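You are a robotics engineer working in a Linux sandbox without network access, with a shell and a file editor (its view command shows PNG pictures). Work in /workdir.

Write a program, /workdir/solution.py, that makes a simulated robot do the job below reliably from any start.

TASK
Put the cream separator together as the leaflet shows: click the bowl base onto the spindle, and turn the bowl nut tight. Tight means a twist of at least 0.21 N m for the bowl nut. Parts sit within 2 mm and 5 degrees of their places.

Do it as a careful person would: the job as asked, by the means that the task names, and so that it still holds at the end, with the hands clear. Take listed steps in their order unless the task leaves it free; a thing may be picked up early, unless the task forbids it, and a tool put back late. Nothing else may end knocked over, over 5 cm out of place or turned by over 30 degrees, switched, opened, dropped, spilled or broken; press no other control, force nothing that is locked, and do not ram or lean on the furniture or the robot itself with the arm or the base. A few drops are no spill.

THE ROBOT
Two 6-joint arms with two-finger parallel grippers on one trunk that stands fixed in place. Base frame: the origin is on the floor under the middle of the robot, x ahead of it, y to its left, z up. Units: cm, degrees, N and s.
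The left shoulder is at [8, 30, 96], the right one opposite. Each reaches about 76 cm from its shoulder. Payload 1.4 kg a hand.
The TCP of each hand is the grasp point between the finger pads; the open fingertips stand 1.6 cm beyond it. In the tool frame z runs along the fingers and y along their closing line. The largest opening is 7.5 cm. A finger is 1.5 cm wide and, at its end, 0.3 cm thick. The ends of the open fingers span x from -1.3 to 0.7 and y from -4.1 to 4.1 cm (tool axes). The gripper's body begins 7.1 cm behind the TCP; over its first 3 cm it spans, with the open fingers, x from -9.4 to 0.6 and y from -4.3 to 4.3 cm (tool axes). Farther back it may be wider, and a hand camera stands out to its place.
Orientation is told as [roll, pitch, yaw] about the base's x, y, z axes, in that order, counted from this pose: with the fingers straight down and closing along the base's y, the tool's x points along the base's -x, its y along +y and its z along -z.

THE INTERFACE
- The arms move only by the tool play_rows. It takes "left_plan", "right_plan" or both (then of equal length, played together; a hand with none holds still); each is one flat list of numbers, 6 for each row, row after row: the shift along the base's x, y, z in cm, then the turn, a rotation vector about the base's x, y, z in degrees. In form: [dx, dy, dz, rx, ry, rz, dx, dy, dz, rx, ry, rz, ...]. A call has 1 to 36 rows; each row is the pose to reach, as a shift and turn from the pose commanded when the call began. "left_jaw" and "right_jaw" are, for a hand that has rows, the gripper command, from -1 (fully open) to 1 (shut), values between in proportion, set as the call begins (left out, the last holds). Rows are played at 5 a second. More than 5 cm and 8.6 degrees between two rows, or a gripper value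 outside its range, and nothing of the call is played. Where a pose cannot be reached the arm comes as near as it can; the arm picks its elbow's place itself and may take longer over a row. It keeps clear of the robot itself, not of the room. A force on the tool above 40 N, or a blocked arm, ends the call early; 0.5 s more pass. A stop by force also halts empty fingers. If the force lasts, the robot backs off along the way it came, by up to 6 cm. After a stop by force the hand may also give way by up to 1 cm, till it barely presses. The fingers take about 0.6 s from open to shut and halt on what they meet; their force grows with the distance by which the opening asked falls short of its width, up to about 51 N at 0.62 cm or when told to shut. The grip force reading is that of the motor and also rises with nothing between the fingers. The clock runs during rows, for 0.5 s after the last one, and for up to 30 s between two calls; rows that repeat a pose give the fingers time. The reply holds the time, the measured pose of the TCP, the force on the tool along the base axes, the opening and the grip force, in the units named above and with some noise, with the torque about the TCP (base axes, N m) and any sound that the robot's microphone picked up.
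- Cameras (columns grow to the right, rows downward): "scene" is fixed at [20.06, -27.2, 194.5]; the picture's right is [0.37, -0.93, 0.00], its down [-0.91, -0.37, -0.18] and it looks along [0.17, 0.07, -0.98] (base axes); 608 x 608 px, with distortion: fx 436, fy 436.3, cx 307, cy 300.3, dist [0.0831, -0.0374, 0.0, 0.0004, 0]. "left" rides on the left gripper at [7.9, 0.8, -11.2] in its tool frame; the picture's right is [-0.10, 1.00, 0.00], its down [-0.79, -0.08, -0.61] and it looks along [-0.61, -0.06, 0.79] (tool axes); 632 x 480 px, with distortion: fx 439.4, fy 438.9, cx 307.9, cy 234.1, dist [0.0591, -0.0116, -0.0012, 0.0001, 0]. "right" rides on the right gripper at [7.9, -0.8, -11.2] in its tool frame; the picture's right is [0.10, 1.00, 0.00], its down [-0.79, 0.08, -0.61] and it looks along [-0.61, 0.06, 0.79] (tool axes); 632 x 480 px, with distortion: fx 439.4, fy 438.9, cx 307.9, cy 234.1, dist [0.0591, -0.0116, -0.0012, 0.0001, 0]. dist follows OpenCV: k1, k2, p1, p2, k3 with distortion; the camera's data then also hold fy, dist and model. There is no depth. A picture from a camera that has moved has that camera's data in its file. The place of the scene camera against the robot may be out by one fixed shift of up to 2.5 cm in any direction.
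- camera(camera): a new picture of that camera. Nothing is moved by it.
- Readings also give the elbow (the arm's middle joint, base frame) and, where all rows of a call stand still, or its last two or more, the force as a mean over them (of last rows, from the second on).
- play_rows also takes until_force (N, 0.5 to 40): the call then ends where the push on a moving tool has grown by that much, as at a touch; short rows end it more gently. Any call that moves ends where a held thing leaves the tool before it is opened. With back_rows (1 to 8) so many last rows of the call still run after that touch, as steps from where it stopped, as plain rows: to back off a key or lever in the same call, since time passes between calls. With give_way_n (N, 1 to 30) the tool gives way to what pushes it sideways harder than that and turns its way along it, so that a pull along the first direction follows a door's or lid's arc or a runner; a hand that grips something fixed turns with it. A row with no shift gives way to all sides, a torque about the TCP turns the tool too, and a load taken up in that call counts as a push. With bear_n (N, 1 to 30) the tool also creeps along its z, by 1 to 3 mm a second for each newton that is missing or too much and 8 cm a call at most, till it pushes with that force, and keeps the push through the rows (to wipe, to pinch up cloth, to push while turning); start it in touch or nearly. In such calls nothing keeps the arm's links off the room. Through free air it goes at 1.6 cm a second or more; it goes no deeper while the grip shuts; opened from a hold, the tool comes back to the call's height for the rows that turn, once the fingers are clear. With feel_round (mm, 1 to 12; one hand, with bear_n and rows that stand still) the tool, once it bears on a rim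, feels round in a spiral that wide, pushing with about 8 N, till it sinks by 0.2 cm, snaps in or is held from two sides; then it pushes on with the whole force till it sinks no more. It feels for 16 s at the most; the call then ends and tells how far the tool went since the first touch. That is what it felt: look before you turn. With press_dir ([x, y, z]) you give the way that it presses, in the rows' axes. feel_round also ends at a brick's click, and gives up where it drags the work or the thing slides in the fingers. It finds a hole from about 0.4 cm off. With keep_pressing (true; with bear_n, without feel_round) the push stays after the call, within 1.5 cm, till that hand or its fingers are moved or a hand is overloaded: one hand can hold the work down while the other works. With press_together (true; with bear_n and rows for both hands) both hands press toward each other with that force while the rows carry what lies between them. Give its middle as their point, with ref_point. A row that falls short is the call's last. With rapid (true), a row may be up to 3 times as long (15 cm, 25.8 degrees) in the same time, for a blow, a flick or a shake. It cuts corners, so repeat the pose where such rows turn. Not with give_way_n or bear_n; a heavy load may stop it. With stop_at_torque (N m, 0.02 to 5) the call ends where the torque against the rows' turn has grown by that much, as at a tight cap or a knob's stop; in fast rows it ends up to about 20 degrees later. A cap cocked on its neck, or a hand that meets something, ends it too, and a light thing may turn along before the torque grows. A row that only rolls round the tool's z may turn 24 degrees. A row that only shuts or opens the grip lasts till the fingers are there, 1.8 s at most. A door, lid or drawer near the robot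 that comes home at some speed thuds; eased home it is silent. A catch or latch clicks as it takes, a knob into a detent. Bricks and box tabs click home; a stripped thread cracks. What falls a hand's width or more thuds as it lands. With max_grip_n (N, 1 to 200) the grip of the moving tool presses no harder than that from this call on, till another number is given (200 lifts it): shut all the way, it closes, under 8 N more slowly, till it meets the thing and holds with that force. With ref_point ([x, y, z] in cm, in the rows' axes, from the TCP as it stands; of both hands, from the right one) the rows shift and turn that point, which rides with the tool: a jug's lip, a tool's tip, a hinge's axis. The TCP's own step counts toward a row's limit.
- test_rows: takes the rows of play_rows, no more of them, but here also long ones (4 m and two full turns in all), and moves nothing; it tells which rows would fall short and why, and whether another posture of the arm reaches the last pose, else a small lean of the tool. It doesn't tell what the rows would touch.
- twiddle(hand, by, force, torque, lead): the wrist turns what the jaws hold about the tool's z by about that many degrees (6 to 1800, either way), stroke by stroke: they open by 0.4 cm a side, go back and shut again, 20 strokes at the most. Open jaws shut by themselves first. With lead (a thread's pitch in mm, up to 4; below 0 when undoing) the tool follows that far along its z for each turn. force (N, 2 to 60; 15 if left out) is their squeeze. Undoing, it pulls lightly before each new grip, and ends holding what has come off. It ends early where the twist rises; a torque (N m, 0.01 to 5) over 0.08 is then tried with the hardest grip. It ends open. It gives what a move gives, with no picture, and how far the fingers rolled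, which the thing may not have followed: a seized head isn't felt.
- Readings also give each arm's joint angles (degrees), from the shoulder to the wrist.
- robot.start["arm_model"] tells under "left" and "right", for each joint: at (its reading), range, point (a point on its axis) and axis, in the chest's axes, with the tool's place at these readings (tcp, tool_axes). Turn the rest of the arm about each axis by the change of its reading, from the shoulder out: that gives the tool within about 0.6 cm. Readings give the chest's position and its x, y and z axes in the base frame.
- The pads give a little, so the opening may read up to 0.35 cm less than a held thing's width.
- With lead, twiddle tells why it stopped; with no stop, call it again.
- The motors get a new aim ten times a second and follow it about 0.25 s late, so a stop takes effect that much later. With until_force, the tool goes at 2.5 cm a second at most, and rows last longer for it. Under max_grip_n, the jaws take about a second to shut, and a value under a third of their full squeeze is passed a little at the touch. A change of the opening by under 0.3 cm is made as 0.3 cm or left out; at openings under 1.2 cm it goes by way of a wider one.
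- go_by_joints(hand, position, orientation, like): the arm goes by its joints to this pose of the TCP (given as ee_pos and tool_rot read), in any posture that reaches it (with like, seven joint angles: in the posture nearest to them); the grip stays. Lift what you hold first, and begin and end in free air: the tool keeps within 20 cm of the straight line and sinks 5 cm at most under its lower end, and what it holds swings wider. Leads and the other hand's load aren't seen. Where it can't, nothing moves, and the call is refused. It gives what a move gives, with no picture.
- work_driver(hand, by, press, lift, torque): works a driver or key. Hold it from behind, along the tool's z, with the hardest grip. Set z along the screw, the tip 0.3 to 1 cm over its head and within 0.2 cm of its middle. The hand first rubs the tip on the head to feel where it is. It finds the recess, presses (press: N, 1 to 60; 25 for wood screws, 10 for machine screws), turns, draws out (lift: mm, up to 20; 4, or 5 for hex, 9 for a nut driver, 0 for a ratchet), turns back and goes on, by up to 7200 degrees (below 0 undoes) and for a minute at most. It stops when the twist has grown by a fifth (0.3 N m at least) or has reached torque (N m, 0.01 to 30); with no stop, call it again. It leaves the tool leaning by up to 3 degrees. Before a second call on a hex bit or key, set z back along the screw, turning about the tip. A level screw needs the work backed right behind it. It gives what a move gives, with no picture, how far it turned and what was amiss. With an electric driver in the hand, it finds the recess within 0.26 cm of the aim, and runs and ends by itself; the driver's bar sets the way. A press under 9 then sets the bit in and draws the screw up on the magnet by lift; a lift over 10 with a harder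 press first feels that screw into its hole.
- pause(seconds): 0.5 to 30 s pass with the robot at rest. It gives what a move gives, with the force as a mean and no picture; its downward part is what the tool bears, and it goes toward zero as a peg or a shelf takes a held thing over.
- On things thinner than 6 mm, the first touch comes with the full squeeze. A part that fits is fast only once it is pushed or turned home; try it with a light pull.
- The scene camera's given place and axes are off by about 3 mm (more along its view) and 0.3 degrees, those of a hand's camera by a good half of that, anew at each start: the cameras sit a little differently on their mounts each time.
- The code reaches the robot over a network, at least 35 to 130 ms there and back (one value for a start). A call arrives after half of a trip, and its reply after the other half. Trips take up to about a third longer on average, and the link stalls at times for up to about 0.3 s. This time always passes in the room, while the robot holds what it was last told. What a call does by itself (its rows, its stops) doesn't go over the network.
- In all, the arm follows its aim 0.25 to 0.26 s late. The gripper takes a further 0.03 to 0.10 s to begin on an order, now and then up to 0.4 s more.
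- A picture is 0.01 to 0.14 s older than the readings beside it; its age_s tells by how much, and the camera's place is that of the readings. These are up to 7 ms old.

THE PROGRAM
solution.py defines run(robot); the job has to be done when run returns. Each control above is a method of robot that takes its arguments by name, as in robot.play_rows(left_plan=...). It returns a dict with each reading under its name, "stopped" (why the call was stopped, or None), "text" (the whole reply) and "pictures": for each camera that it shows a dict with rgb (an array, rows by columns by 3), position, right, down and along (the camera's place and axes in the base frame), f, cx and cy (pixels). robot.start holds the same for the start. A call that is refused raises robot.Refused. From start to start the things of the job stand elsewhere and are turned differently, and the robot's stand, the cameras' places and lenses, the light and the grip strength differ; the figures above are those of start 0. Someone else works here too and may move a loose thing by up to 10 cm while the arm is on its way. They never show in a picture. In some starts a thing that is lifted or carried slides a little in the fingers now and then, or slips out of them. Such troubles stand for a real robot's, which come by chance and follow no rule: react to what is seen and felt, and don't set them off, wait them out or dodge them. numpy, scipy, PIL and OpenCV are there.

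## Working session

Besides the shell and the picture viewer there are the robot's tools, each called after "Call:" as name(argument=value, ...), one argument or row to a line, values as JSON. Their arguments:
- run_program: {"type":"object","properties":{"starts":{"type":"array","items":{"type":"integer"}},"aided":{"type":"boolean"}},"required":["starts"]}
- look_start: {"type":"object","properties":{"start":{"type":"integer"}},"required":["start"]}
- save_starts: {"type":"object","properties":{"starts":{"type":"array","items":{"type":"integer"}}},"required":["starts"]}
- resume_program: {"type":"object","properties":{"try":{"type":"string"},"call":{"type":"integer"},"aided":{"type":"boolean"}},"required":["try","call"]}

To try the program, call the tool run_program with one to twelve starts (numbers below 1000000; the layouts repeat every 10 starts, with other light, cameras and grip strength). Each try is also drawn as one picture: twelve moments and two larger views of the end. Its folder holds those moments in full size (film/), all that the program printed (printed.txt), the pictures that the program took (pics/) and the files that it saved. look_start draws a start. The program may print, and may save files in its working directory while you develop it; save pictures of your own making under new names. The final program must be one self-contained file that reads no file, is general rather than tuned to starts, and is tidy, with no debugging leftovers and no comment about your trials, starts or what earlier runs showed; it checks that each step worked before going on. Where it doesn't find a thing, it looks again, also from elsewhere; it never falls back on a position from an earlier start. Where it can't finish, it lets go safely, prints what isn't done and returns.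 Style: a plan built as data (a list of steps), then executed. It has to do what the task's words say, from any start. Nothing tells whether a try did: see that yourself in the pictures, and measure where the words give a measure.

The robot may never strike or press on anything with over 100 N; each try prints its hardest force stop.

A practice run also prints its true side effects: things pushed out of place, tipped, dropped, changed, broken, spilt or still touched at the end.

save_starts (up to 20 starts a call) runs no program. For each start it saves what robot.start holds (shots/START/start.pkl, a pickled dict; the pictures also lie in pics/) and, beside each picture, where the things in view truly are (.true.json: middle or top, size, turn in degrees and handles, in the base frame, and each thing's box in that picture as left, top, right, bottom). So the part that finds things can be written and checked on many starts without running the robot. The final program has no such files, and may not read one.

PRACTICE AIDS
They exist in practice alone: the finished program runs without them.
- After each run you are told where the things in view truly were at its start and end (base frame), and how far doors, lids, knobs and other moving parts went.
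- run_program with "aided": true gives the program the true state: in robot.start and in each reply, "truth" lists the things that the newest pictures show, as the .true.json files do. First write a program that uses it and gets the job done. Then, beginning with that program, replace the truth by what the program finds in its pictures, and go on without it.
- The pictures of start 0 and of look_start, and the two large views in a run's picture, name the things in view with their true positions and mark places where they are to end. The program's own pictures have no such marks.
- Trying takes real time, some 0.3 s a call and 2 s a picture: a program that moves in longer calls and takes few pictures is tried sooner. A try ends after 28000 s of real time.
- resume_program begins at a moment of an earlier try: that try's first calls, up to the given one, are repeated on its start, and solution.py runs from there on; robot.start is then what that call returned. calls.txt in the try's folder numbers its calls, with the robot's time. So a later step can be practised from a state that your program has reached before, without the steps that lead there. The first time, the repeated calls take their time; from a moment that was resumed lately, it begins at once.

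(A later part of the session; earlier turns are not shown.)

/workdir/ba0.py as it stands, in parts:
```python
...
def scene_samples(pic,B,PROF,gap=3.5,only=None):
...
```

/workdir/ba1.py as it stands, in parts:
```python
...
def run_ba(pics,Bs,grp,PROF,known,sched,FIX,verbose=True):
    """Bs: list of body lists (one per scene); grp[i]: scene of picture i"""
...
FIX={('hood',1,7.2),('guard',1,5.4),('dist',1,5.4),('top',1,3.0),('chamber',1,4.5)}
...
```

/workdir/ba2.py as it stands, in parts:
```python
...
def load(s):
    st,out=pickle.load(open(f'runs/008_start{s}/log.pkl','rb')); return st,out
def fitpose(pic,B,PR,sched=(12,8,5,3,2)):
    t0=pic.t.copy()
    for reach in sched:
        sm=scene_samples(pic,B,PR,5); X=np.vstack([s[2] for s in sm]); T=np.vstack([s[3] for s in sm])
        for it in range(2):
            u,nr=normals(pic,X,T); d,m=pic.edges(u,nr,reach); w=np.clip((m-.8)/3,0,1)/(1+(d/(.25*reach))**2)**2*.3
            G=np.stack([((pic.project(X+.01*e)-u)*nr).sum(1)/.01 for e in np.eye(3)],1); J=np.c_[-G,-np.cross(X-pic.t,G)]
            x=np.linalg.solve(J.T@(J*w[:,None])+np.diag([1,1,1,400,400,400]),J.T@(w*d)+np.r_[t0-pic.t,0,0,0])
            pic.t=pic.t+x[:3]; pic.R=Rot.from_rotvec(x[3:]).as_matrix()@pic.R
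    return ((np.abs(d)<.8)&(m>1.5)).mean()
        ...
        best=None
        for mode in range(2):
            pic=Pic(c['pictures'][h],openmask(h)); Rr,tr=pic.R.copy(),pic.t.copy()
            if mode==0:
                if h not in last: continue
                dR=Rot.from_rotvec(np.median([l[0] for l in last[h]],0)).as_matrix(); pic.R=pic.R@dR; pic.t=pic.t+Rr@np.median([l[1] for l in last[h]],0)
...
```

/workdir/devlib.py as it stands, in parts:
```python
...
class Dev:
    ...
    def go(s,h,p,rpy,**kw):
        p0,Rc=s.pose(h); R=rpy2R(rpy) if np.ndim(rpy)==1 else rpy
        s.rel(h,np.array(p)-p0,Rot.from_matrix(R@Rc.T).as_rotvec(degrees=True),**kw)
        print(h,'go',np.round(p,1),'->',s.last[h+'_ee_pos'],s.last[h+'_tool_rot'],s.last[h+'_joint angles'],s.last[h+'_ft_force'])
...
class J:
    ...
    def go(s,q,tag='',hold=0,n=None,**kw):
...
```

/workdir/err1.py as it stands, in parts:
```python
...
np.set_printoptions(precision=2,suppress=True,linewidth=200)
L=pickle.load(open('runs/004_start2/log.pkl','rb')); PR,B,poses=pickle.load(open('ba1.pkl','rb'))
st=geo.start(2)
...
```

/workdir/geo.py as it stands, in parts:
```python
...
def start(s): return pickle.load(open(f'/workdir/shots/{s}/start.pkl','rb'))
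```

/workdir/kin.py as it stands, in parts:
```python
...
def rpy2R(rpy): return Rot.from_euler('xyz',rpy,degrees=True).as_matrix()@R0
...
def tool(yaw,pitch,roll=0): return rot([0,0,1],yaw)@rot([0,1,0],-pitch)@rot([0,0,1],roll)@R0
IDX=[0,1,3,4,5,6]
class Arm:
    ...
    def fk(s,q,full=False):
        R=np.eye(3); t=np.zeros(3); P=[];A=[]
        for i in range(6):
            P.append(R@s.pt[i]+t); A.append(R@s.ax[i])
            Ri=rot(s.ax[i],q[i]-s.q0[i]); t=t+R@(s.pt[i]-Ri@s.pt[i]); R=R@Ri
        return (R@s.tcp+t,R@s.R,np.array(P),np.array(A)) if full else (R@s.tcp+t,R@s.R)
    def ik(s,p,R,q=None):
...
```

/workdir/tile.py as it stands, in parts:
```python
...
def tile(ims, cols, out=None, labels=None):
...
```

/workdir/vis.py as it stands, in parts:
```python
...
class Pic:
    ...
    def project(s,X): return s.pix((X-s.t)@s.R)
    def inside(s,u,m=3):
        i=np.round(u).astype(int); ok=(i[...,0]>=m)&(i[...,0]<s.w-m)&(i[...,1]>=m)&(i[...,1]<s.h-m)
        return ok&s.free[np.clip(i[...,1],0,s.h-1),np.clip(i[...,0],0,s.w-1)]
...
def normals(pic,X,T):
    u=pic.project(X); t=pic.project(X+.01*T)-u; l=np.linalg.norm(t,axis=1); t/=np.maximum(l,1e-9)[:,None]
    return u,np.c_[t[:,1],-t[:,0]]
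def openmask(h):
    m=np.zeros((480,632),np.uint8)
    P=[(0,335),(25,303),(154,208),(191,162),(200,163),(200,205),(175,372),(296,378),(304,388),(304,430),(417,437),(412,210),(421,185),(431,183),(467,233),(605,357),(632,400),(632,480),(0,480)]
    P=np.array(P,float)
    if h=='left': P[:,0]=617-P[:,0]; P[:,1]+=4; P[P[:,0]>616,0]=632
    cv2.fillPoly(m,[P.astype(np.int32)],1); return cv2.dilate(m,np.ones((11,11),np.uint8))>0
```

```bash
cd /workdir; sed -i '/^        s.g=g$/d' vis.py
python3 - <<'E'
import re
s=open('ba2.py').read()
s=s.replace("        for mode in range(2):\n            pic=Pic(c['pictures'][h],openmask(h)); Rr,tr=pic.R.copy(),pic.t.copy()\n","        for mode in range(2):\n            pic=Pic(c['pictures'][h],openmask(h)); Rr,tr=pic.R.copy(),pic.t.copy()\n            if len(scene_samples(pic,B,prof1.PROF,10))<2: best=(0,pic.R,pic.t); break\n")
s=s.replace("sm=scene_samples(pic,B,PR,5); X","sm=scene_samples(pic,B,PR,5)\n        if not sm: return 0\n        X")
open('ba2.py','w').write(s)
E
cat > ba3.py <<'E'
from ba2 import *
pics=[]; 
L=pickle.load(open('runs/004_start2/log.pkl','rb')); _,_,poses=pickle.load(open('ba1.pkl','rb'))
for (t,c,r),(R,tt) in zip(L,poses):
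    p=Pic(r['pictures'][c],openmask(c)); p.R,p.t=R,tt; pics.append(p)
st,out=load(12); res=pickle.load(open('poses12.pkl','rb'))
for (h,q,r,c),(sc,R,t) in zip(out,res):
    if sc>.5: p=Pic(c['pictures'][h],openmask(h)); p.R,p.t=R,t; pics.append(p)
PR=run_ba(pics,[B],[0]*len(pics),prof1.PROF,known,[(3,0)]*2+[(3,1)]*3+[(2,1)]*5,FIX|{('skim',0,5.47),('cream',0,5.47)})
pickle.dump((PR,B),open('ba3.pkl','wb'))
for n,p in PR.items(): print(f"'{n}':",str([tuple(float(x)+0 for x in v) for v in p.round(2)]).replace(' ',''),',')
ims=[]
for name,zc in (('dist',3),('disc',.6),('skim',1),('chamber',2),('base',8.5),('tank',2),('drive',8.4),('cream',1)):
    best=[]
    for p in pics:
        for n,X in B:
            if n!=name: continue
            X=X+[0,0,zc]; u=p.project(X[None])
            if p.inside(u+np.array([[0,0],[45,0],[-45,0],[0,35],[0,-35]]),20).all() and ((X-p.t)@p.R)[2]>5:
                d=np.linalg.norm(X-p.t); best.append((d*(1+2*(p.t[2]-X[2])/d),d,u[0],p))
    _,d,u,p=min(best,key=lambda b:b[0]); r=int({'dist':3.5,'disc':3,'base':2,'drive':5}.get(name,6)*440/d)
    sc=230/r; M=np.array([[-sc,0,230+sc*u[0]],[0,-sc,230+sc*u[1]]]); im=cv2.warpAffine(p.rgb[:,:,::-1],M,(460,460),flags=cv2.INTER_CUBIC); im=(255*(im/255)**.75).astype(np.uint8)
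    for k,S,X,T in scene_samples(p,B,PR,4):
        for v in p.project(X)@M[:,:2].T+M[:,2]: cv2.circle(im,tuple(np.round(v).astype(int)),0,(0,255,0),-1)
    ims.append(im)
tile(ims,4,'v/a.png')
E
OMP_NUM_THREADS=1 python3 ba2.py 22 | cut -c1-300 & OMP_NUM_THREADS=1 python3 ba3.py; wait
```

```text
2 1 208284 0.3045593276229387
'drive': [(0.0,0.78),(4.37,0.78),(4.37,7.02),(5.59,7.02),(5.59,7.77),(4.57,7.77),(4.57,8.16),(4.2,8.45),(4.2,8.45),(4.2,7.81),(0.98,7.81),(0.98,8.15),(0.47,8.15),(0.47,9.29),(0.28,9.51),(0.0,9.51)] ,
'base': [(0.0,0.0),(3.18,0.0),(3.18,0.74),(2.54,0.74),(2.54,1.65),(0.8,1.65),(0.8,9.5),(0.66,9.75),(0.0,9.75)] ,
'seal': [(2.75,0.0),(3.14,0.0),(3.14,0.39),(2.75,0.39)] ,
'dist': [(0.83,0.0),(2.47,0.0),(2.47,0.3),(1.5,1.38),(1.18,1.41),(1.18,5.2),(1.0,5.4),(0.83,5.4)] ,
'disc': [(2.37,0.0),(2.48,0.0),(2.48,0.3),(1.56,1.33),(1.25,1.33),(1.25,1.08)] ,
'top': [(2.24,0.0),(2.47,0.0),(2.47,0.3),(1.54,1.23),(1.54,3.0),(1.24,3.0),(1.24,1.15)] ,
'hood': [(2.77,0.0),(3.13,0.0),(3.13,4.18),(1.99,5.31),(1.99,7.2),(0.84,7.2),(0.84,6.9),(1.66,6.9),(1.66,5.2),(2.77,3.91)] ,
'nut': [(0.83,0.0),(1.59,0.0),(1.59,1.24),(0.83,1.24)] ,
'guard': [(4.68,0.0),(5.04,0.0),(5.04,5.4),(4.68,5.4)] ,
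'skim': [(5.1,0.0),(5.47,0.0),(5.47,2.44),(5.18,2.44),(5.18,0.79),(3.83,0.79),(2.48,1.83),(2.48,1.83),(3.51,0.46),(5.1,0.46)] ,
'cream': [(4.8,0.0),(5.03,0.0),(5.03,0.49),(5.47,0.49),(5.47,2.38),(5.2,2.38),(5.2,0.82),(2.57,0.82),(2.57,1.81),(2.16,1.81),(2.16,0.61),(4.8,0.61)] ,
'chamber': [(0.0,0.0),(4.98,0.0),(4.98,0.62),(5.51,0.62),(5.51,0.7),(2.58,1.39),(2.58,1.65),(3.13,1.65),(3.13,4.5),(2.94,4.5),(2.94,1.95),(0.25,1.95),(0.25,0.99),(0.0,0.99)] ,
'float': [(0.0,0.0),(2.59,0.0),(2.59,0.7),(0.7,0.92),(0.7,2.03),(0.0,2.03)] ,
'tank': [(0.0,0.0),(2.74,0.0),(2.74,0.59),(3.61,0.59),(6.9,3.45),(6.9,6.54),(6.44,6.54),(6.44,3.49),(3.4,0.92),(1.06,0.92),(1.06,2.52),(0.69,2.52),(0.69,0.97),(0.0,0.97)] ,
'tap': [(0.0,0.0),(2.39,0.0),(2.39,0.67),(1.39,0.67),(1.39,2.93),(0.58,2.93),(0.58,7.2),(1.11,7.2),(1.11,8.37),(0.87,8.56),(0.0,8.56)] ,
22 [0.7, 0.72, 0.67, 0.67, 0.69, 0.65, 0.62, 0.65, 0.65, 0.61, 0.68, 0.67, 0.57, 0.67, 0.58, 0.56, 0.69, 0.7, 0.64, 0.67, 0.72, 0.71, 0.55, 0.69, 0.66, 0.62, 0.64, 0.72, 0.63, 0.63, 0.69, 0.69, 0.74, 0.66, 0.62, 0.64, 0.64, 0.73, 0.67, 0.65, 0.52, 0.65, 0.68, 0.7, 0.69, 0.3, 0.0, 0.49, 0.47, 0.47, 0
```

View /workdir/v/a.png

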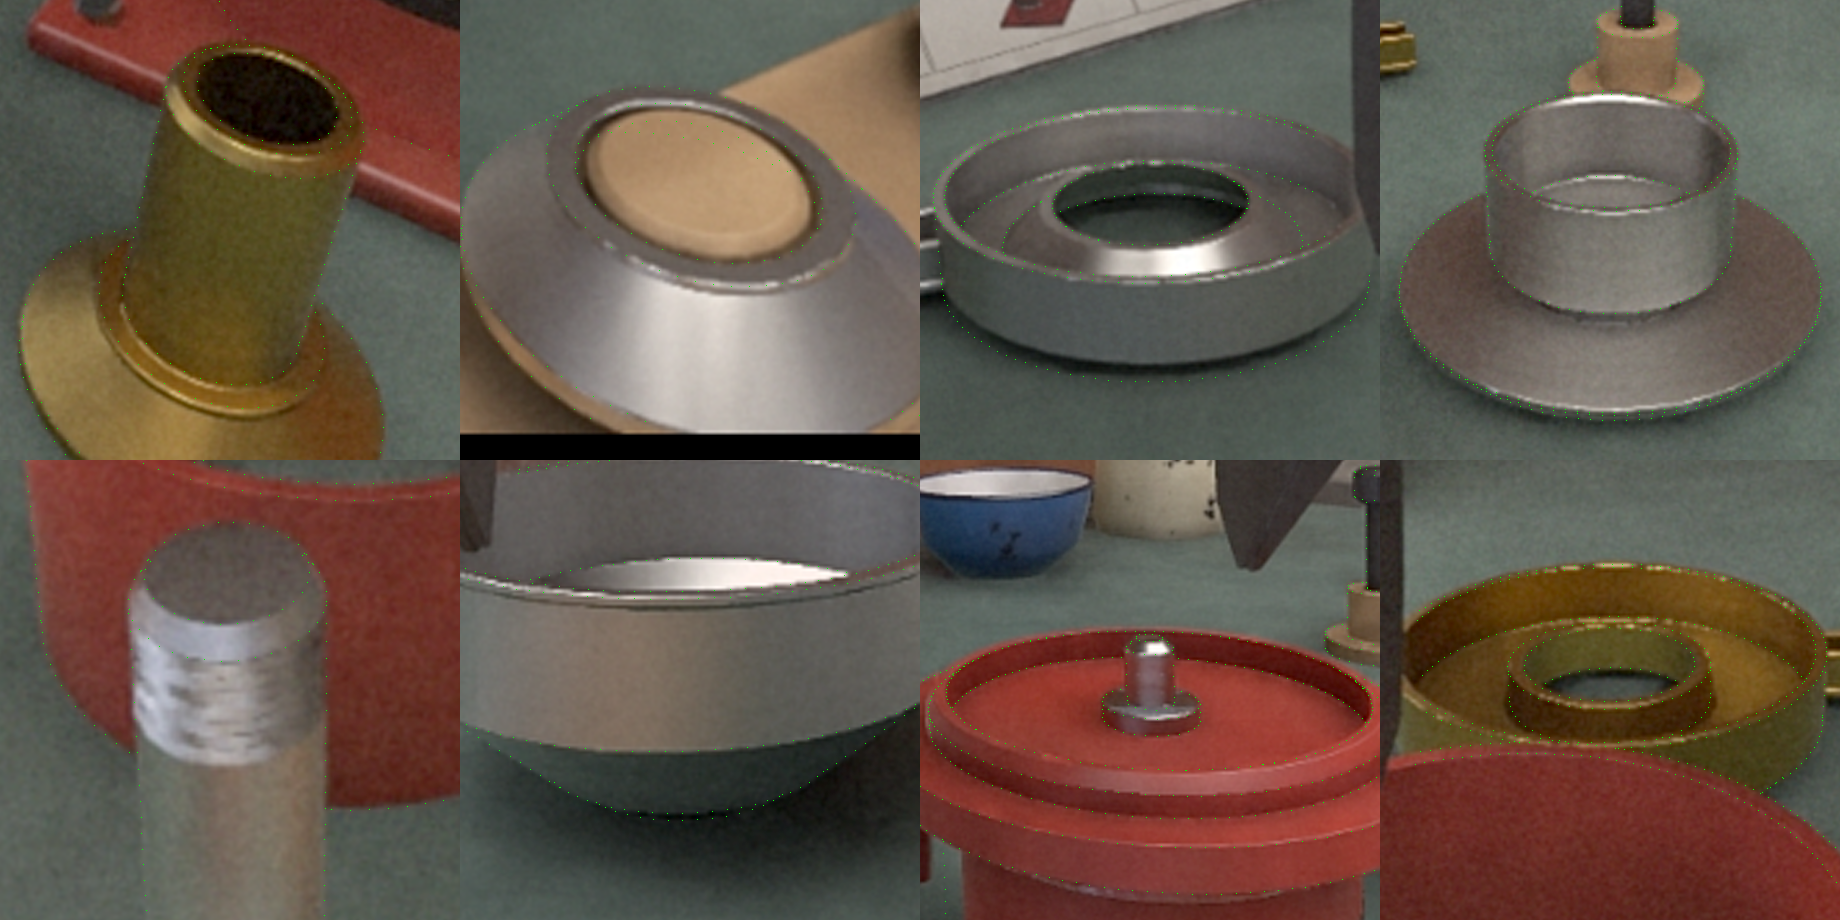

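```bash
cd /workdir; cat > prof1.py <<'E'
PROF={
'drive':[(0,.78),(4.37,.78),(4.37,7.02),(5.59,7.02),(5.59,7.8),(4.57,7.8),(4.57,8.16),(4.3,8.45),(4.2,8.45),(4.2,7.8),(.98,7.8),(.98,8.15),(.47,8.15),(.47,9.3),(.3,9.53),(0,9.53)],
'base':[(0,0),(3.18,0),(3.18,.74),(2.55,.74),(2.55,1.65),(.8,1.65),(.8,9.5),(.64,9.72),(0,9.72)],
'seal':[(2.75,0),(3.14,0),(3.14,.39),(2.75,.39)],
'dist':[(.85,0),(2.48,0),(2.48,.3),(1.5,1.39),(1.18,1.39),(1.18,5.2),(1.02,5.4),(.85,5.4)],
'disc':[(2.3,0),(2.48,0),(2.48,.3),(1.55,1.33),(1.25,1.33),(1.25,1.1)],
'top':[(2.3,0),(2.48,0),(2.48,.3),(1.54,1.25),(1.54,3),(1.24,3),(1.24,1.1)],
'hood':[(2.77,0),(3.13,0),(3.13,4.18),(1.99,5.31),(1.99,7.2),(.85,7.2),(.85,6.8),(1.66,6.8),(1.66,5.2),(2.77,3.9)],
'nut':[(.83,0),(1.59,0),(1.59,1.24),(.83,1.24)],
'guard':[(4.68,0),(5.04,0),(5.04,5.4),(4.68,5.4)],
'skim':[(4.2,0),(4.55,0),(4.55,.47),(5.47,.47),(5.47,2.43),(5.19,2.43),(5.19,.8),(3.83,.8),(2.6,1.83),(2.48,1.83),(3.5,.47),(4.2,.47)],
'cream':[(4.75,0),(5.05,0),(5.05,.47),(5.47,.47),(5.47,2.41),(5.2,2.41),(5.2,.82),(2.55,.82),(2.55,1.82),(2.16,1.82),(2.16,.55),(4.75,.55)],
'chamber':[(0,0),(5.03,0),(5.03,.47),(5.5,.47),(5.5,.72),(2.58,1.39),(2.58,1.65),(3.15,1.65),(3.15,4.5),(2.9,4.5),(2.9,1.95),(.25,1.95),(.25,1),(0,1)],
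'float':[(0,0),(2.59,0),(2.59,.7),(.7,.92),(.7,2.04),(0,2.04)],
'tank':[(0,0),(2.75,0),(2.75,.59),(3.6,.59),(6.9,3.45),(6.9,6.54),(6.48,6.54),(6.48,3.5),(3.4,.94),(1.06,.94),(1.06,2.52),(.69,2.52),(.69,.94),(0,.94)],
'tap':[(0,0),(2.39,0),(2.39,.67),(1.39,.67),(1.39,2.93),(.58,2.93),(.58,7.2),(1.11,7.2),(1.11,8.37),(.9,8.56),(0,8.56)],
}
E
cat > err2.py <<'E'
from ba2 import *
np.set_printoptions(precision=2,suppress=True,linewidth=200)
_,B=pickle.load(open('ba3.pkl','rb'))
out_all={}
for s in (2,12,22):
    st,out=load(s); res=pickle.load(open(f'poses{s}.pkl','rb'))
    for hh in('right','left'):
        A=Arm(st,hh); D=[]; qp=A.q0
        for (h,qc,r,c),(sc,R,t) in zip(out,res):
            if h!=hh: continue
            q=np.array(r[h+'_joint angles'])[IDX]
            if sc>.45:
                p=Pic(c['pictures'][h],openmask(h)); Rr,tr=p.R,p.t; p.R,p.t=R,t; sc=fitpose(p,B,prof1.PROF,(3,2,2))
                sm=scene_samples(p,B,prof1.PROF,5); X=np.vstack([x[2] for x in sm]); T=np.vstack([x[3] for x in sm]); u,nr=normals(p,X,T)
                G=np.stack([((p.project(X+.01*e)-u)*nr).sum(1)/.01 for e in np.eye(3)],1); J=np.c_[G,np.cross(X-p.t,G)]
                D.append(dict(q=q,qc=qc,qp=qp,Rr=Rr,tr=tr,R=p.R,t=p.t,H=J.T@J/len(J),n=len(J),ee=np.array(r[h+'_ee_pos']),Rt=rpy2R(r[h+'_tool_rot']),sc=sc))
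            qp=q
        out_all[s,hh]=(A,D)
pickle.dump(out_all,open('errdata.pkl','wb'))
E
python3 err2.py
cat > err3.py <<'E'
import pickle,numpy as np
from kin import *
np.set_printoptions(precision=2,suppress=True,linewidth=200)
data=pickle.load(open('errdata.pkl','rb'))
def basis(A,d):
    q=d['q']; p,R,P,ax=A.fk(q,True); t=d['tr']; C={}
    tw=lambda a,o: np.r_[np.cross(a,t-o),a]*math.pi/180
    Jq=[tw(ax[i],P[i]) for i in range(6)]
    C['off']=[(j,1.5) for j in Jq]
    C['cam']=[(np.r_[d['Rr'][:,i],0,0,0],.15) for i in range(3)]+[(tw(d['Rr'][:,i],t),.2) for i in range(3)]
    ms=[((P[1]+P[2])/2,1.2,1),((P[2]+P[3])/2,1.0,2),(P[4],.5,3),(P[5]+R[:,2]*5,.8,5)]
    tq=np.array([sum(m*9.81*np.cross((c-P[i])/100,[0,0,-1])@ax[i] for c,m,k in ms if k>=i) for i in range(6)]); d['tq']=tq
    C['sag']=[(Jq[i]*tq[i],s) for i,s in ((1,.15),(2,.2),(3,.6),(4,.6))]
    C['gain']=[(Jq[i]*(q[i]-[0,30,80,40,90,0][i])/57.3,.6) for i in range(6)]
    C['harm']=[(Jq[i]*f(math.radians(q[i])),.5) for i in range(6) for f in(math.sin,math.cos)]
    C['harm2']=[(Jq[i]*f(2*math.radians(q[i])),.3) for i in range(6) for f in(math.sin,math.cos)]
    C['dir']=[(Jq[i]*np.clip(((d['qc']-q)[i])/.4,-1,1),.3) for i in range(6)]
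    C['gsign']=[(Jq[i]*np.tanh(tq[i]/.1),.3) for i in (1,2,3,4)]
    n=ax[1]; C['base']=[(np.r_[e,0,0,0],.3) for e in np.eye(3)]+[(tw(e,P[0]),.4) for e in np.eye(3)[:2]]
    C['len']=[(np.r_[(P[i+1]-P[i])/np.linalg.norm(P[i+1]-P[i]),0,0,0],.15) for i in (1,2,3)]+[(np.r_[n,0,0,0],.15)]
    C['skew']=[]
    for i in range(1,6):
        u=np.cross(ax[i],ax[i-1] if i not in(2,3) else P[i]-P[i-1]); u/=np.linalg.norm(u); C['skew']+=[(tw(u,P[i]),.4),(tw(np.cross(ax[i],u),P[i]),.4)]
    C['tool']=[(tw(R[:,i],p),2) for i in range(3)]+[(np.r_[R[:,i],0,0,0],.3) for i in range(3)]
    return C
def fit(A,D,keys,show=False):
    Js=[];ys=[];Ws=[]
    for d in D:
        C=d.setdefault('C',None) or basis(A,d); d['C']=C
        Js.append(np.array([j*s for k in keys for j,s in C[k]]).T); ys.append(np.r_[d['t']-d['tr'],Rot.from_matrix(d['R']@d['Rr'].T).as_rotvec()])
        Ws.append(np.linalg.inv(np.linalg.inv(d['H']*25+1e-3*np.eye(6))+np.diag([.02**2]*3+[.001**2]*3)))
    H=sum(J.T@W@J for J,W in zip(Js,Ws))+np.eye(Js[0].shape[1]); g=sum(J.T@W@y for J,W,y in zip(Js,Ws,ys)); x=np.linalg.solve(H,g); E=[]
    for J,W,y,d in zip(Js,Ws,ys,D):
        e=y-J@np.linalg.solve(H-J.T@W@J,g-J.T@W@y); E.append(np.r_[10*(e[:3]+np.cross(e[3:],d['ee']-d['t'])),np.degrees(e[3:])])
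    if show:
        i=0
        for k in keys: n=len(D[0]['C'][k]); print('     ',k,x[i:i+n]*[s for j,s in D[0]['C'][k]]); i+=n
    return 1.48*np.median(np.abs(E),0)
if __name__=='__main__':
  for keys in (['off','cam'],['off','cam','sag'],['off','cam','sag','dir'],['off','cam','sag','gsign'],['off','cam','sag','tool'],['off','cam','sag','base'],['off','cam','sag','harm'],['off','cam','sag','base','len','skew'],['off','cam','sag','base','len','skew','dir','gsign'],['off','cam','sag','base','len','skew','dir','gsign','harm','harm2','tool']):
    print(keys,np.mean([fit(A,D,keys) for A,D in data.values()],0))
  for k,(A,D) in data.items(): print(k,len(D),fit(A,D,['off','cam','sag','base','len','skew','dir','gsign','tool'],k[0]!=22))
E
python3 err3.py
```

```text
['off', 'cam'] [1.9  2.96 1.83 0.39 0.32 0.19]
['off', 'cam', 'sag'] [1.37 2.8  1.2  0.28 0.26 0.2 ]
['off', 'cam', 'sag', 'dir'] [1.28 2.   1.16 0.29 0.25 0.19]
['off', 'cam', 'sag', 'gsign'] [1.25 2.83 1.18 0.28 0.27 0.2 ]
['off', 'cam', 'sag', 'tool'] [1.36 2.81 1.19 0.28 0.26 0.2 ]
['off', 'cam', 'sag', 'base'] [0.49 1.09 0.48 0.09 0.1  0.18]
['off', 'cam', 'sag', 'harm'] [1.23 1.77 1.02 0.32 0.22 0.29]
['off', 'cam', 'sag', 'base', 'len', 'skew'] [0.47 1.05 0.44 0.1  0.09 0.19]
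['off', 'cam', 'sag', 'base', 'len', 'skew', 'dir', 'gsign'] [0.41 0.69 0.43 0.07 0.08 0.11]
['off', 'cam', 'sag', 'base', 'len', 'skew', 'dir', 'gsign', 'harm', 'harm2', 'tool'] [0.37 0.68 0.38 0.07 0.07 0.12]
      off [-0.22  0.2   0.65  0.65 -1.21  0.61]
      cam [ 0.    0.01 -0.04 -0.   -0.01  0.01]
      sag [ 0.05 -0.03  0.39  0.48]
      base [ 0.6  -0.25 -0.15  0.05 -1.12]
      len [-0.02 -0.03 -0.03 -0.01]
      skew [ 0.18  0.01  0.06  0.07  0.05  0.06 -0.16 -0.02  0.06 -0.19]
      dir [-0.2  -0.04 -0.02 -0.03 -0.05 -0.06]
      gsign [0.01 0.03 0.08 0.11]
      tool [-0.05 -0.17  1.06  0.07  0.01 -0.15]
(2, 'right') 45 [0.27 0.64 0.26 0.05 0.05 0.09]
      off [-0.22 -0.35  0.41 -2.34 -0.12 -0.24]
      cam [ 0.02 -0.02  0.04  0.    0.01  0.  ]
      sag [ 0.07 -0.12  0.37  0.15]
      base [-1.04 -0.37  0.03 -0.05 -0.37]
      len [-0.05 -0.11 -0.1  -0.01]
      skew [-0.03  0.02 -0.    0.12  0.02 -0.08  0.1   0.33  0.09 -0.08]
      dir [-0.25 -0.04 -0.02 -0.13 -0.11 -0.08]
      gsign [-0.01  0.02 -0.05  0.11]
      tool [-0.2   0.11  0.16 -0.04  0.08  0.18]
(2, 'left') 44 [0.52 0.64 0.43 0.08 0.09 0.1 ]
      off [-0.23  0.17  1.01  1.01 -1.    0.75]
      cam [ 0.    0.02  0.06 -0.01 -0.01  0.01]
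      sag [ 0.04 -0.13  0.48  0.48]
      base [ 0.77 -0.28 -0.26  0.02 -1.06]
      len [-0.01 -0.01 -0.06  0.1 ]
      skew [ 0.28  0.04  0.06  0.08  0.1   0.15 -0.22  0.2   0.04 -0.03]
      dir [-0.2  -0.04 -0.04 -0.04 -0.05 -0.06]
      gsign [0.01 0.04 0.1  0.08]
      tool [-0.12 -0.02  1.21 -0.2   0.04  0.17]
(12, 'right') 45 [0.37 0.72 0.2  0.05 0.07 0.08]
      off [-0.2  -0.52  0.63 -2.37 -0.2  -0.23]
      cam [ 0.03  0.01  0.06 -0.01  0.01 -0.  ]
      sag [ 0.07 -0.16  0.4   0.34]
      base [-1.05 -0.21 -0.01 -0.04 -0.27]
      len [-0.06 -0.2  -0.08  0.11]
      skew [-0.14 -0.01 -0.05  0.14 -0.01  0.01  0.12  0.33  0.14 -0.1 ]
      dir [-0.27 -0.01 -0.03 -0.09 -0.07 -0.06]
      gsign [-0.02  0.03 -0.06  0.09]
      tool [-0.14 -0.21  0.03 -0.17  0.11  0.19]
(12, 'left') 44 [0.39 0.71 0.33 0.09 0.08 0.14]
(22, 'right') 45 [0.3  0.51 0.33 0.05 0.06 0.07]
(22, 'left') 33 [0.56 0.94 0.95 0.1  0.13 0.22]
```

```bash
cd /workdir
cat > solution.py <<'E'
import sys; sys.path.insert(0,'/workdir')
from devlib import *
def run(robot):
    a=J(robot,'right'); P=np.array([52,-64,0.]); R=tool(-36,35)
    a.go(a.A.ik(P+[0,0,92],R)[0],'go',right_jaw=1)
    for z in [84,80,78,77,76,75,74,73,72,71,70,69,68,69,70,71,72,73,74,75,76,77,78,80]:
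        r=a.go(a.A.ik(P+[0,0,z],R,a.q)[0],f'z{z}',2,2)
        if r['stopped']: break
    for F in (5,15,25):
        a.go(a.A.ik(P+[0,0,76],R,a.q)[0],f'z',2,2)
        r=robot.play_rows(right_plan=[0.]*6*20,bear_n=F,press_dir=[0,0,-1]); a.log.append((f'bear{F}',a.q,r))
        r=robot.play_rows(right_plan=[0,0,2,0,0,0.,0,0,2,0,0,0.]); a.log.append((f'up',a.q,r))
        a.q=np.array(r['right_joint angles'])[IDX]
    pickle.dump(a.log,open('log.pkl','wb'))
E
```

```text
(no output)
```

Call:
run_program(
  starts=[2],
  aided=true,
)

```text
start 2: the program ran to its end; ended at 57 s after 34 calls; force stops 0; side effects: none; picture: runs/009_start2/film.png
truly, at the start (base frame, cm): bowl seal middle [43.5, -38.0, 76.2], turned -90.0 degrees; milk distributor middle [48.2, -12.0, 76.7], turned -88.0 degrees; cone disc middle [42.5, 23.4, 76.7], turned -89.0 degrees; cone disc middle [42.7, 15.2, 76.7], turned -89.0 degrees; cone disc middle [42.9, 7.0, 76.7], turned -89.0 degrees; cone disc middle [43.1, -1.2, 76.7], turned -89.0 degrees; cone disc middle [50.7, 23.6, 76.7], turned -89.0 degrees; cone disc middle [50.9, 15.4, 76.7], turned -89.0 degrees; cone disc middle [51.1, 7.2, 76.7], turned -89.0 degrees; top disc middle [51.3, -1.0, 77.6], turned -89.0 degrees; bowl hood middle [43.2, -48.2, 77.6], turned -121.0 degrees; bowl guard middle [54.4, -28.1, 76.7], turned -98.0 degrees; skim spout middle [67.4, 6.6, 75.2], turned 73.0 degrees; cream spout middle [70.6, -29.3, 75.2], turned -73.0 degrees; float chamber middle [57.5, -41.5, 76.2], turned -90.0 degrees; milk float middle [54.0, -57.5, 75.0], turned -101.0 degrees
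truly, at the end (base frame, cm): bowl seal middle [43.5, -38.0, 76.2], turned -90.0 degrees; milk distributor middle [48.2, -12.0, 76.7], turned -88.0 degrees; cone disc middle [42.5, 23.4, 76.7], turned -89.0 degrees; cone disc middle [42.7, 15.2, 76.7], turned -89.0 degrees; cone disc middle [42.9, 7.0, 76.7], turned -89.0 degrees; cone disc middle [43.1, -1.2, 76.7], turned -89.0 degrees; cone disc middle [50.7, 23.6, 76.7], turned -89.0 degrees; cone disc middle [50.9, 15.4, 76.7], turned -89.0 degrees; cone disc middle [51.1, 7.2, 76.7], turned -89.0 degrees; top disc middle [51.3, -1.0, 77.6], turned -89.0 degrees; bowl hood middle [43.2, -48.2, 77.6], turned -121.0 degrees; bowl guard middle [54.4, -28.1, 76.7], turned -98.0 degrees; skim spout middle [67.4, 6.6, 75.2], turned 73.0 degrees; cream spout middle [70.6, -29.3, 75.2], turned -73.0 degrees; float chamber middle [57.5, -41.5, 76.2], turned -90.0 degrees; milk float middle [54.0, -57.5, 75.0], turned -101.0 degrees
```

```bash
cd /workdir; python3 - <<'E'
import pickle,numpy as np,geo,glob
from kin import *
np.set_printoptions(precision=1,suppress=True,linewidth=220)
log=pickle.load(open(sorted(glob.glob('runs/*/log.pkl'))[-1],'rb')); A=Arm(geo.start(2),'right')
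for t,q,r in log:
    qa=np.array(r['right_joint angles'])[IDX]; p,R,P,ax=A.fk(qa,True)
    J=np.r_[np.cross(ax,p-P).T/100,ax.T]
    print(t,r['right_ee_pos'],'e',(qa-q)[1:4],'F',r['right_ft_force'],'tau',(J.T@np.r_[r['right_ft_force'],r['right_torque']])[1:4],r['right_tool_rot'][1],r['stopped'] or '')
print([l for l in log[-2][2]['text'].split('\n') if not l.startswith(('left','right','chest'))])
E
```

```text
go [51.67, -63.49, 92.18] e [-1.   1.3  0.5] F [-1.9, 2.5, -1.1] tau [0.7 1.  0.8] -34.4 
z84 [52.35, -64.01, 84.91] e [-0.5 -0.9  0.7] F [0.3, -0.6, 0.9] tau [-0.6 -0.5 -0.2] -35.7 
z80 [52.15, -63.96, 81.04] e [-1.2  0.   0.5] F [-0.1, 0.4, 0.9] tau [-0.4 -0.2 -0. ] -35.6 
z78 [52.23, -64.09, 79.09] e [-1.2 -0.2  0.5] F [-0.5, -0.8, 0.9] tau [-0.5 -0.3 -0.1] -35.8 
z77 [52.2, -64.11, 78.01] e [-1.  -0.2  0.7] F [0.2, 0.1, 0.4] tau [-0.2 -0.2 -0. ] -35.6 
z76 [52.14, -64.05, 76.77] e [-0.8 -0.2  0.7] F [0.0, 0.6, 0.1] tau [0.  0.1 0.1] -35.3 
z75 [52.14, -64.1, 76.13] e [-1.2 -0.4  1.2] F [-1.2, 1.6, 1.6] tau [-0.5  0.2  0.3] -35.3 
z74 [52.12, -64.08, 76.02] e [-2.3 -0.3  2.4] F [-4.3, 2.1, 5.8] tau [-2.2 -0.3  0.5] -35.3 
z73 [52.13, -64.05, 75.95] e [-3.5 -0.4  3.6] F [-7.7, 5.7, 9.8] tau [-3.4  0.1  1.2] -35.3 
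z72 [52.11, -64.12, 75.85] e [-4.7 -0.3  4.8] F [-10.1, 7.6, 15.7] tau [-6.  -0.7  1.3] -35.2 
z71 [52.12, -64.1, 75.77] e [-6.  -0.2  5.9] F [-11.7, 7.6, 18.0] tau [-7.  -1.1  1.3] -35.2 
z70 [52.17, -64.07, 75.71] e [-7.  -0.4  7.6] F [-15.1, 10.4, 22.0] tau [-8.3 -0.8  2. ] -34.9 
z69 [52.14, -64.14, 75.61] e [-8.  -1.1  9.7] F [-16.5, 11.7, 27.4] tau [-10.8  -1.9   2. ] -34.4 
z68 [52.15, -64.17, 75.55] e [-9.1 -1.4 11.6] F [-17.5, 13.1, 30.3] tau [-12.1  -2.3   2.1] -33.9 
z69 [52.21, -64.1, 75.62] e [-7.6 -2.1 10.8] F [-15.3, 9.7, 27.0] tau [-11.   -2.5   1.7] -33.9 
z70 [52.2, -64.09, 75.72] e [-6.3 -2.3  9.6] F [-10.2, 8.3, 23.0] tau [-9.8 -2.8  1. ] -34.0 
z71 [52.18, -64.1, 75.82] e [-5.3 -1.9  7.8] F [-8.8, 4.7, 19.4] tau [-8.5 -2.8  0.5] -34.4 
z72 [52.21, -64.05, 75.88] e [-4.3 -1.4  6. ] F [-5.7, 4.5, 16.7] tau [-7.6 -2.8  0.1] -34.8 
z73 [52.18, -64.05, 75.97] e [-3.3 -1.1  4.4] F [-3.7, 3.9, 11.5] tau [-5.2 -1.8  0.2] -35.0 
z74 [52.21, -64.01, 76.04] e [-2.1 -1.   3.1] F [-3.2, 1.8, 8.1] tau [-3.7 -1.3  0.1] -35.0 
z75 [52.22, -64.03, 76.11] e [-1.  -1.1  1.9] F [-2.8, 2.0, 5.8] tau [-2.5 -0.7  0.2] -35.0 
z76 [52.18, -64.07, 76.16] e [ 0.2 -0.9  0.7] F [0.0, 0.0, 2.4] tau [-1.3 -0.8 -0.2] -35.0 
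z77 [52.19, -64.02, 76.27] e [ 1.2 -0.6 -0.5] F [1.5, -1.4, -1.0] tau [ 0.1 -0.4 -0.4] -34.9 
z78 [52.03, -63.96, 77.13] e [ 1.1 -0.3 -0.5] F [1.3, -1.1, -0.6] tau [ 0.  -0.4 -0.3] -34.6 
z80 [51.78, -63.7, 78.58] e [ 1.5 -0.1 -0.2] F [-0.9, 0.5, -0.5] tau [0.4 0.4 0.2] -33.7 
z [52.48, -64.3, 77.27] e [-1.  -0.8  0.6] F [0.5, -1.0, 1.1] tau [-0.8 -0.7 -0.3] -36.2 
bear5 [52.23, -64.17, 76.03] e [ 0.2 -0.3 -0.4] F [-3.5, 2.0, 7.4] tau [-3.3 -1.   0.2] -35.5 
up [52.24, -64.2, 76.19] e [ 0.1 -0.4 -0.2] F [-2.0, 1.4, 1.5] tau [-0.4  0.3  0.3] -35.5 
z [52.27, -64.1, 76.21] e [ 0.  -0.4 -0.2] F [1.0, -1.6, 0.8] tau [-0.8 -0.8 -0.5] -35.5 
bear15 [52.26, -64.13, 75.83] e [ 0.5 -0.4 -0.5] F [-9.6, 7.0, 15.6] tau [-6.1 -1.   1.2] -35.5 
up [52.28, -64.13, 75.99] e [ 0.3 -0.5 -0.3] F [-4.6, 3.2, 9.7] tau [-4.2 -1.2  0.3] -35.5 
z [52.27, -64.13, 76.0] e [ 0.2 -0.2 -0.6] F [-1.9, 1.8, 9.8] tau [-4.8 -2.2 -0.3] -35.6 
bear25 [52.27, -64.14, 75.63] e [ 0.9 -1.  -0.1] F [-16.6, 11.1, 25.4] tau [-9.8 -1.4  2. ] -35.2 
up [52.3, -64.11, 75.82] e [ 0.7 -1.   0.1] F [-5.8, 5.2, 16.6] tau [-7.5 -2.6  0.2] -35.2 
['time_s: 56.0']
```

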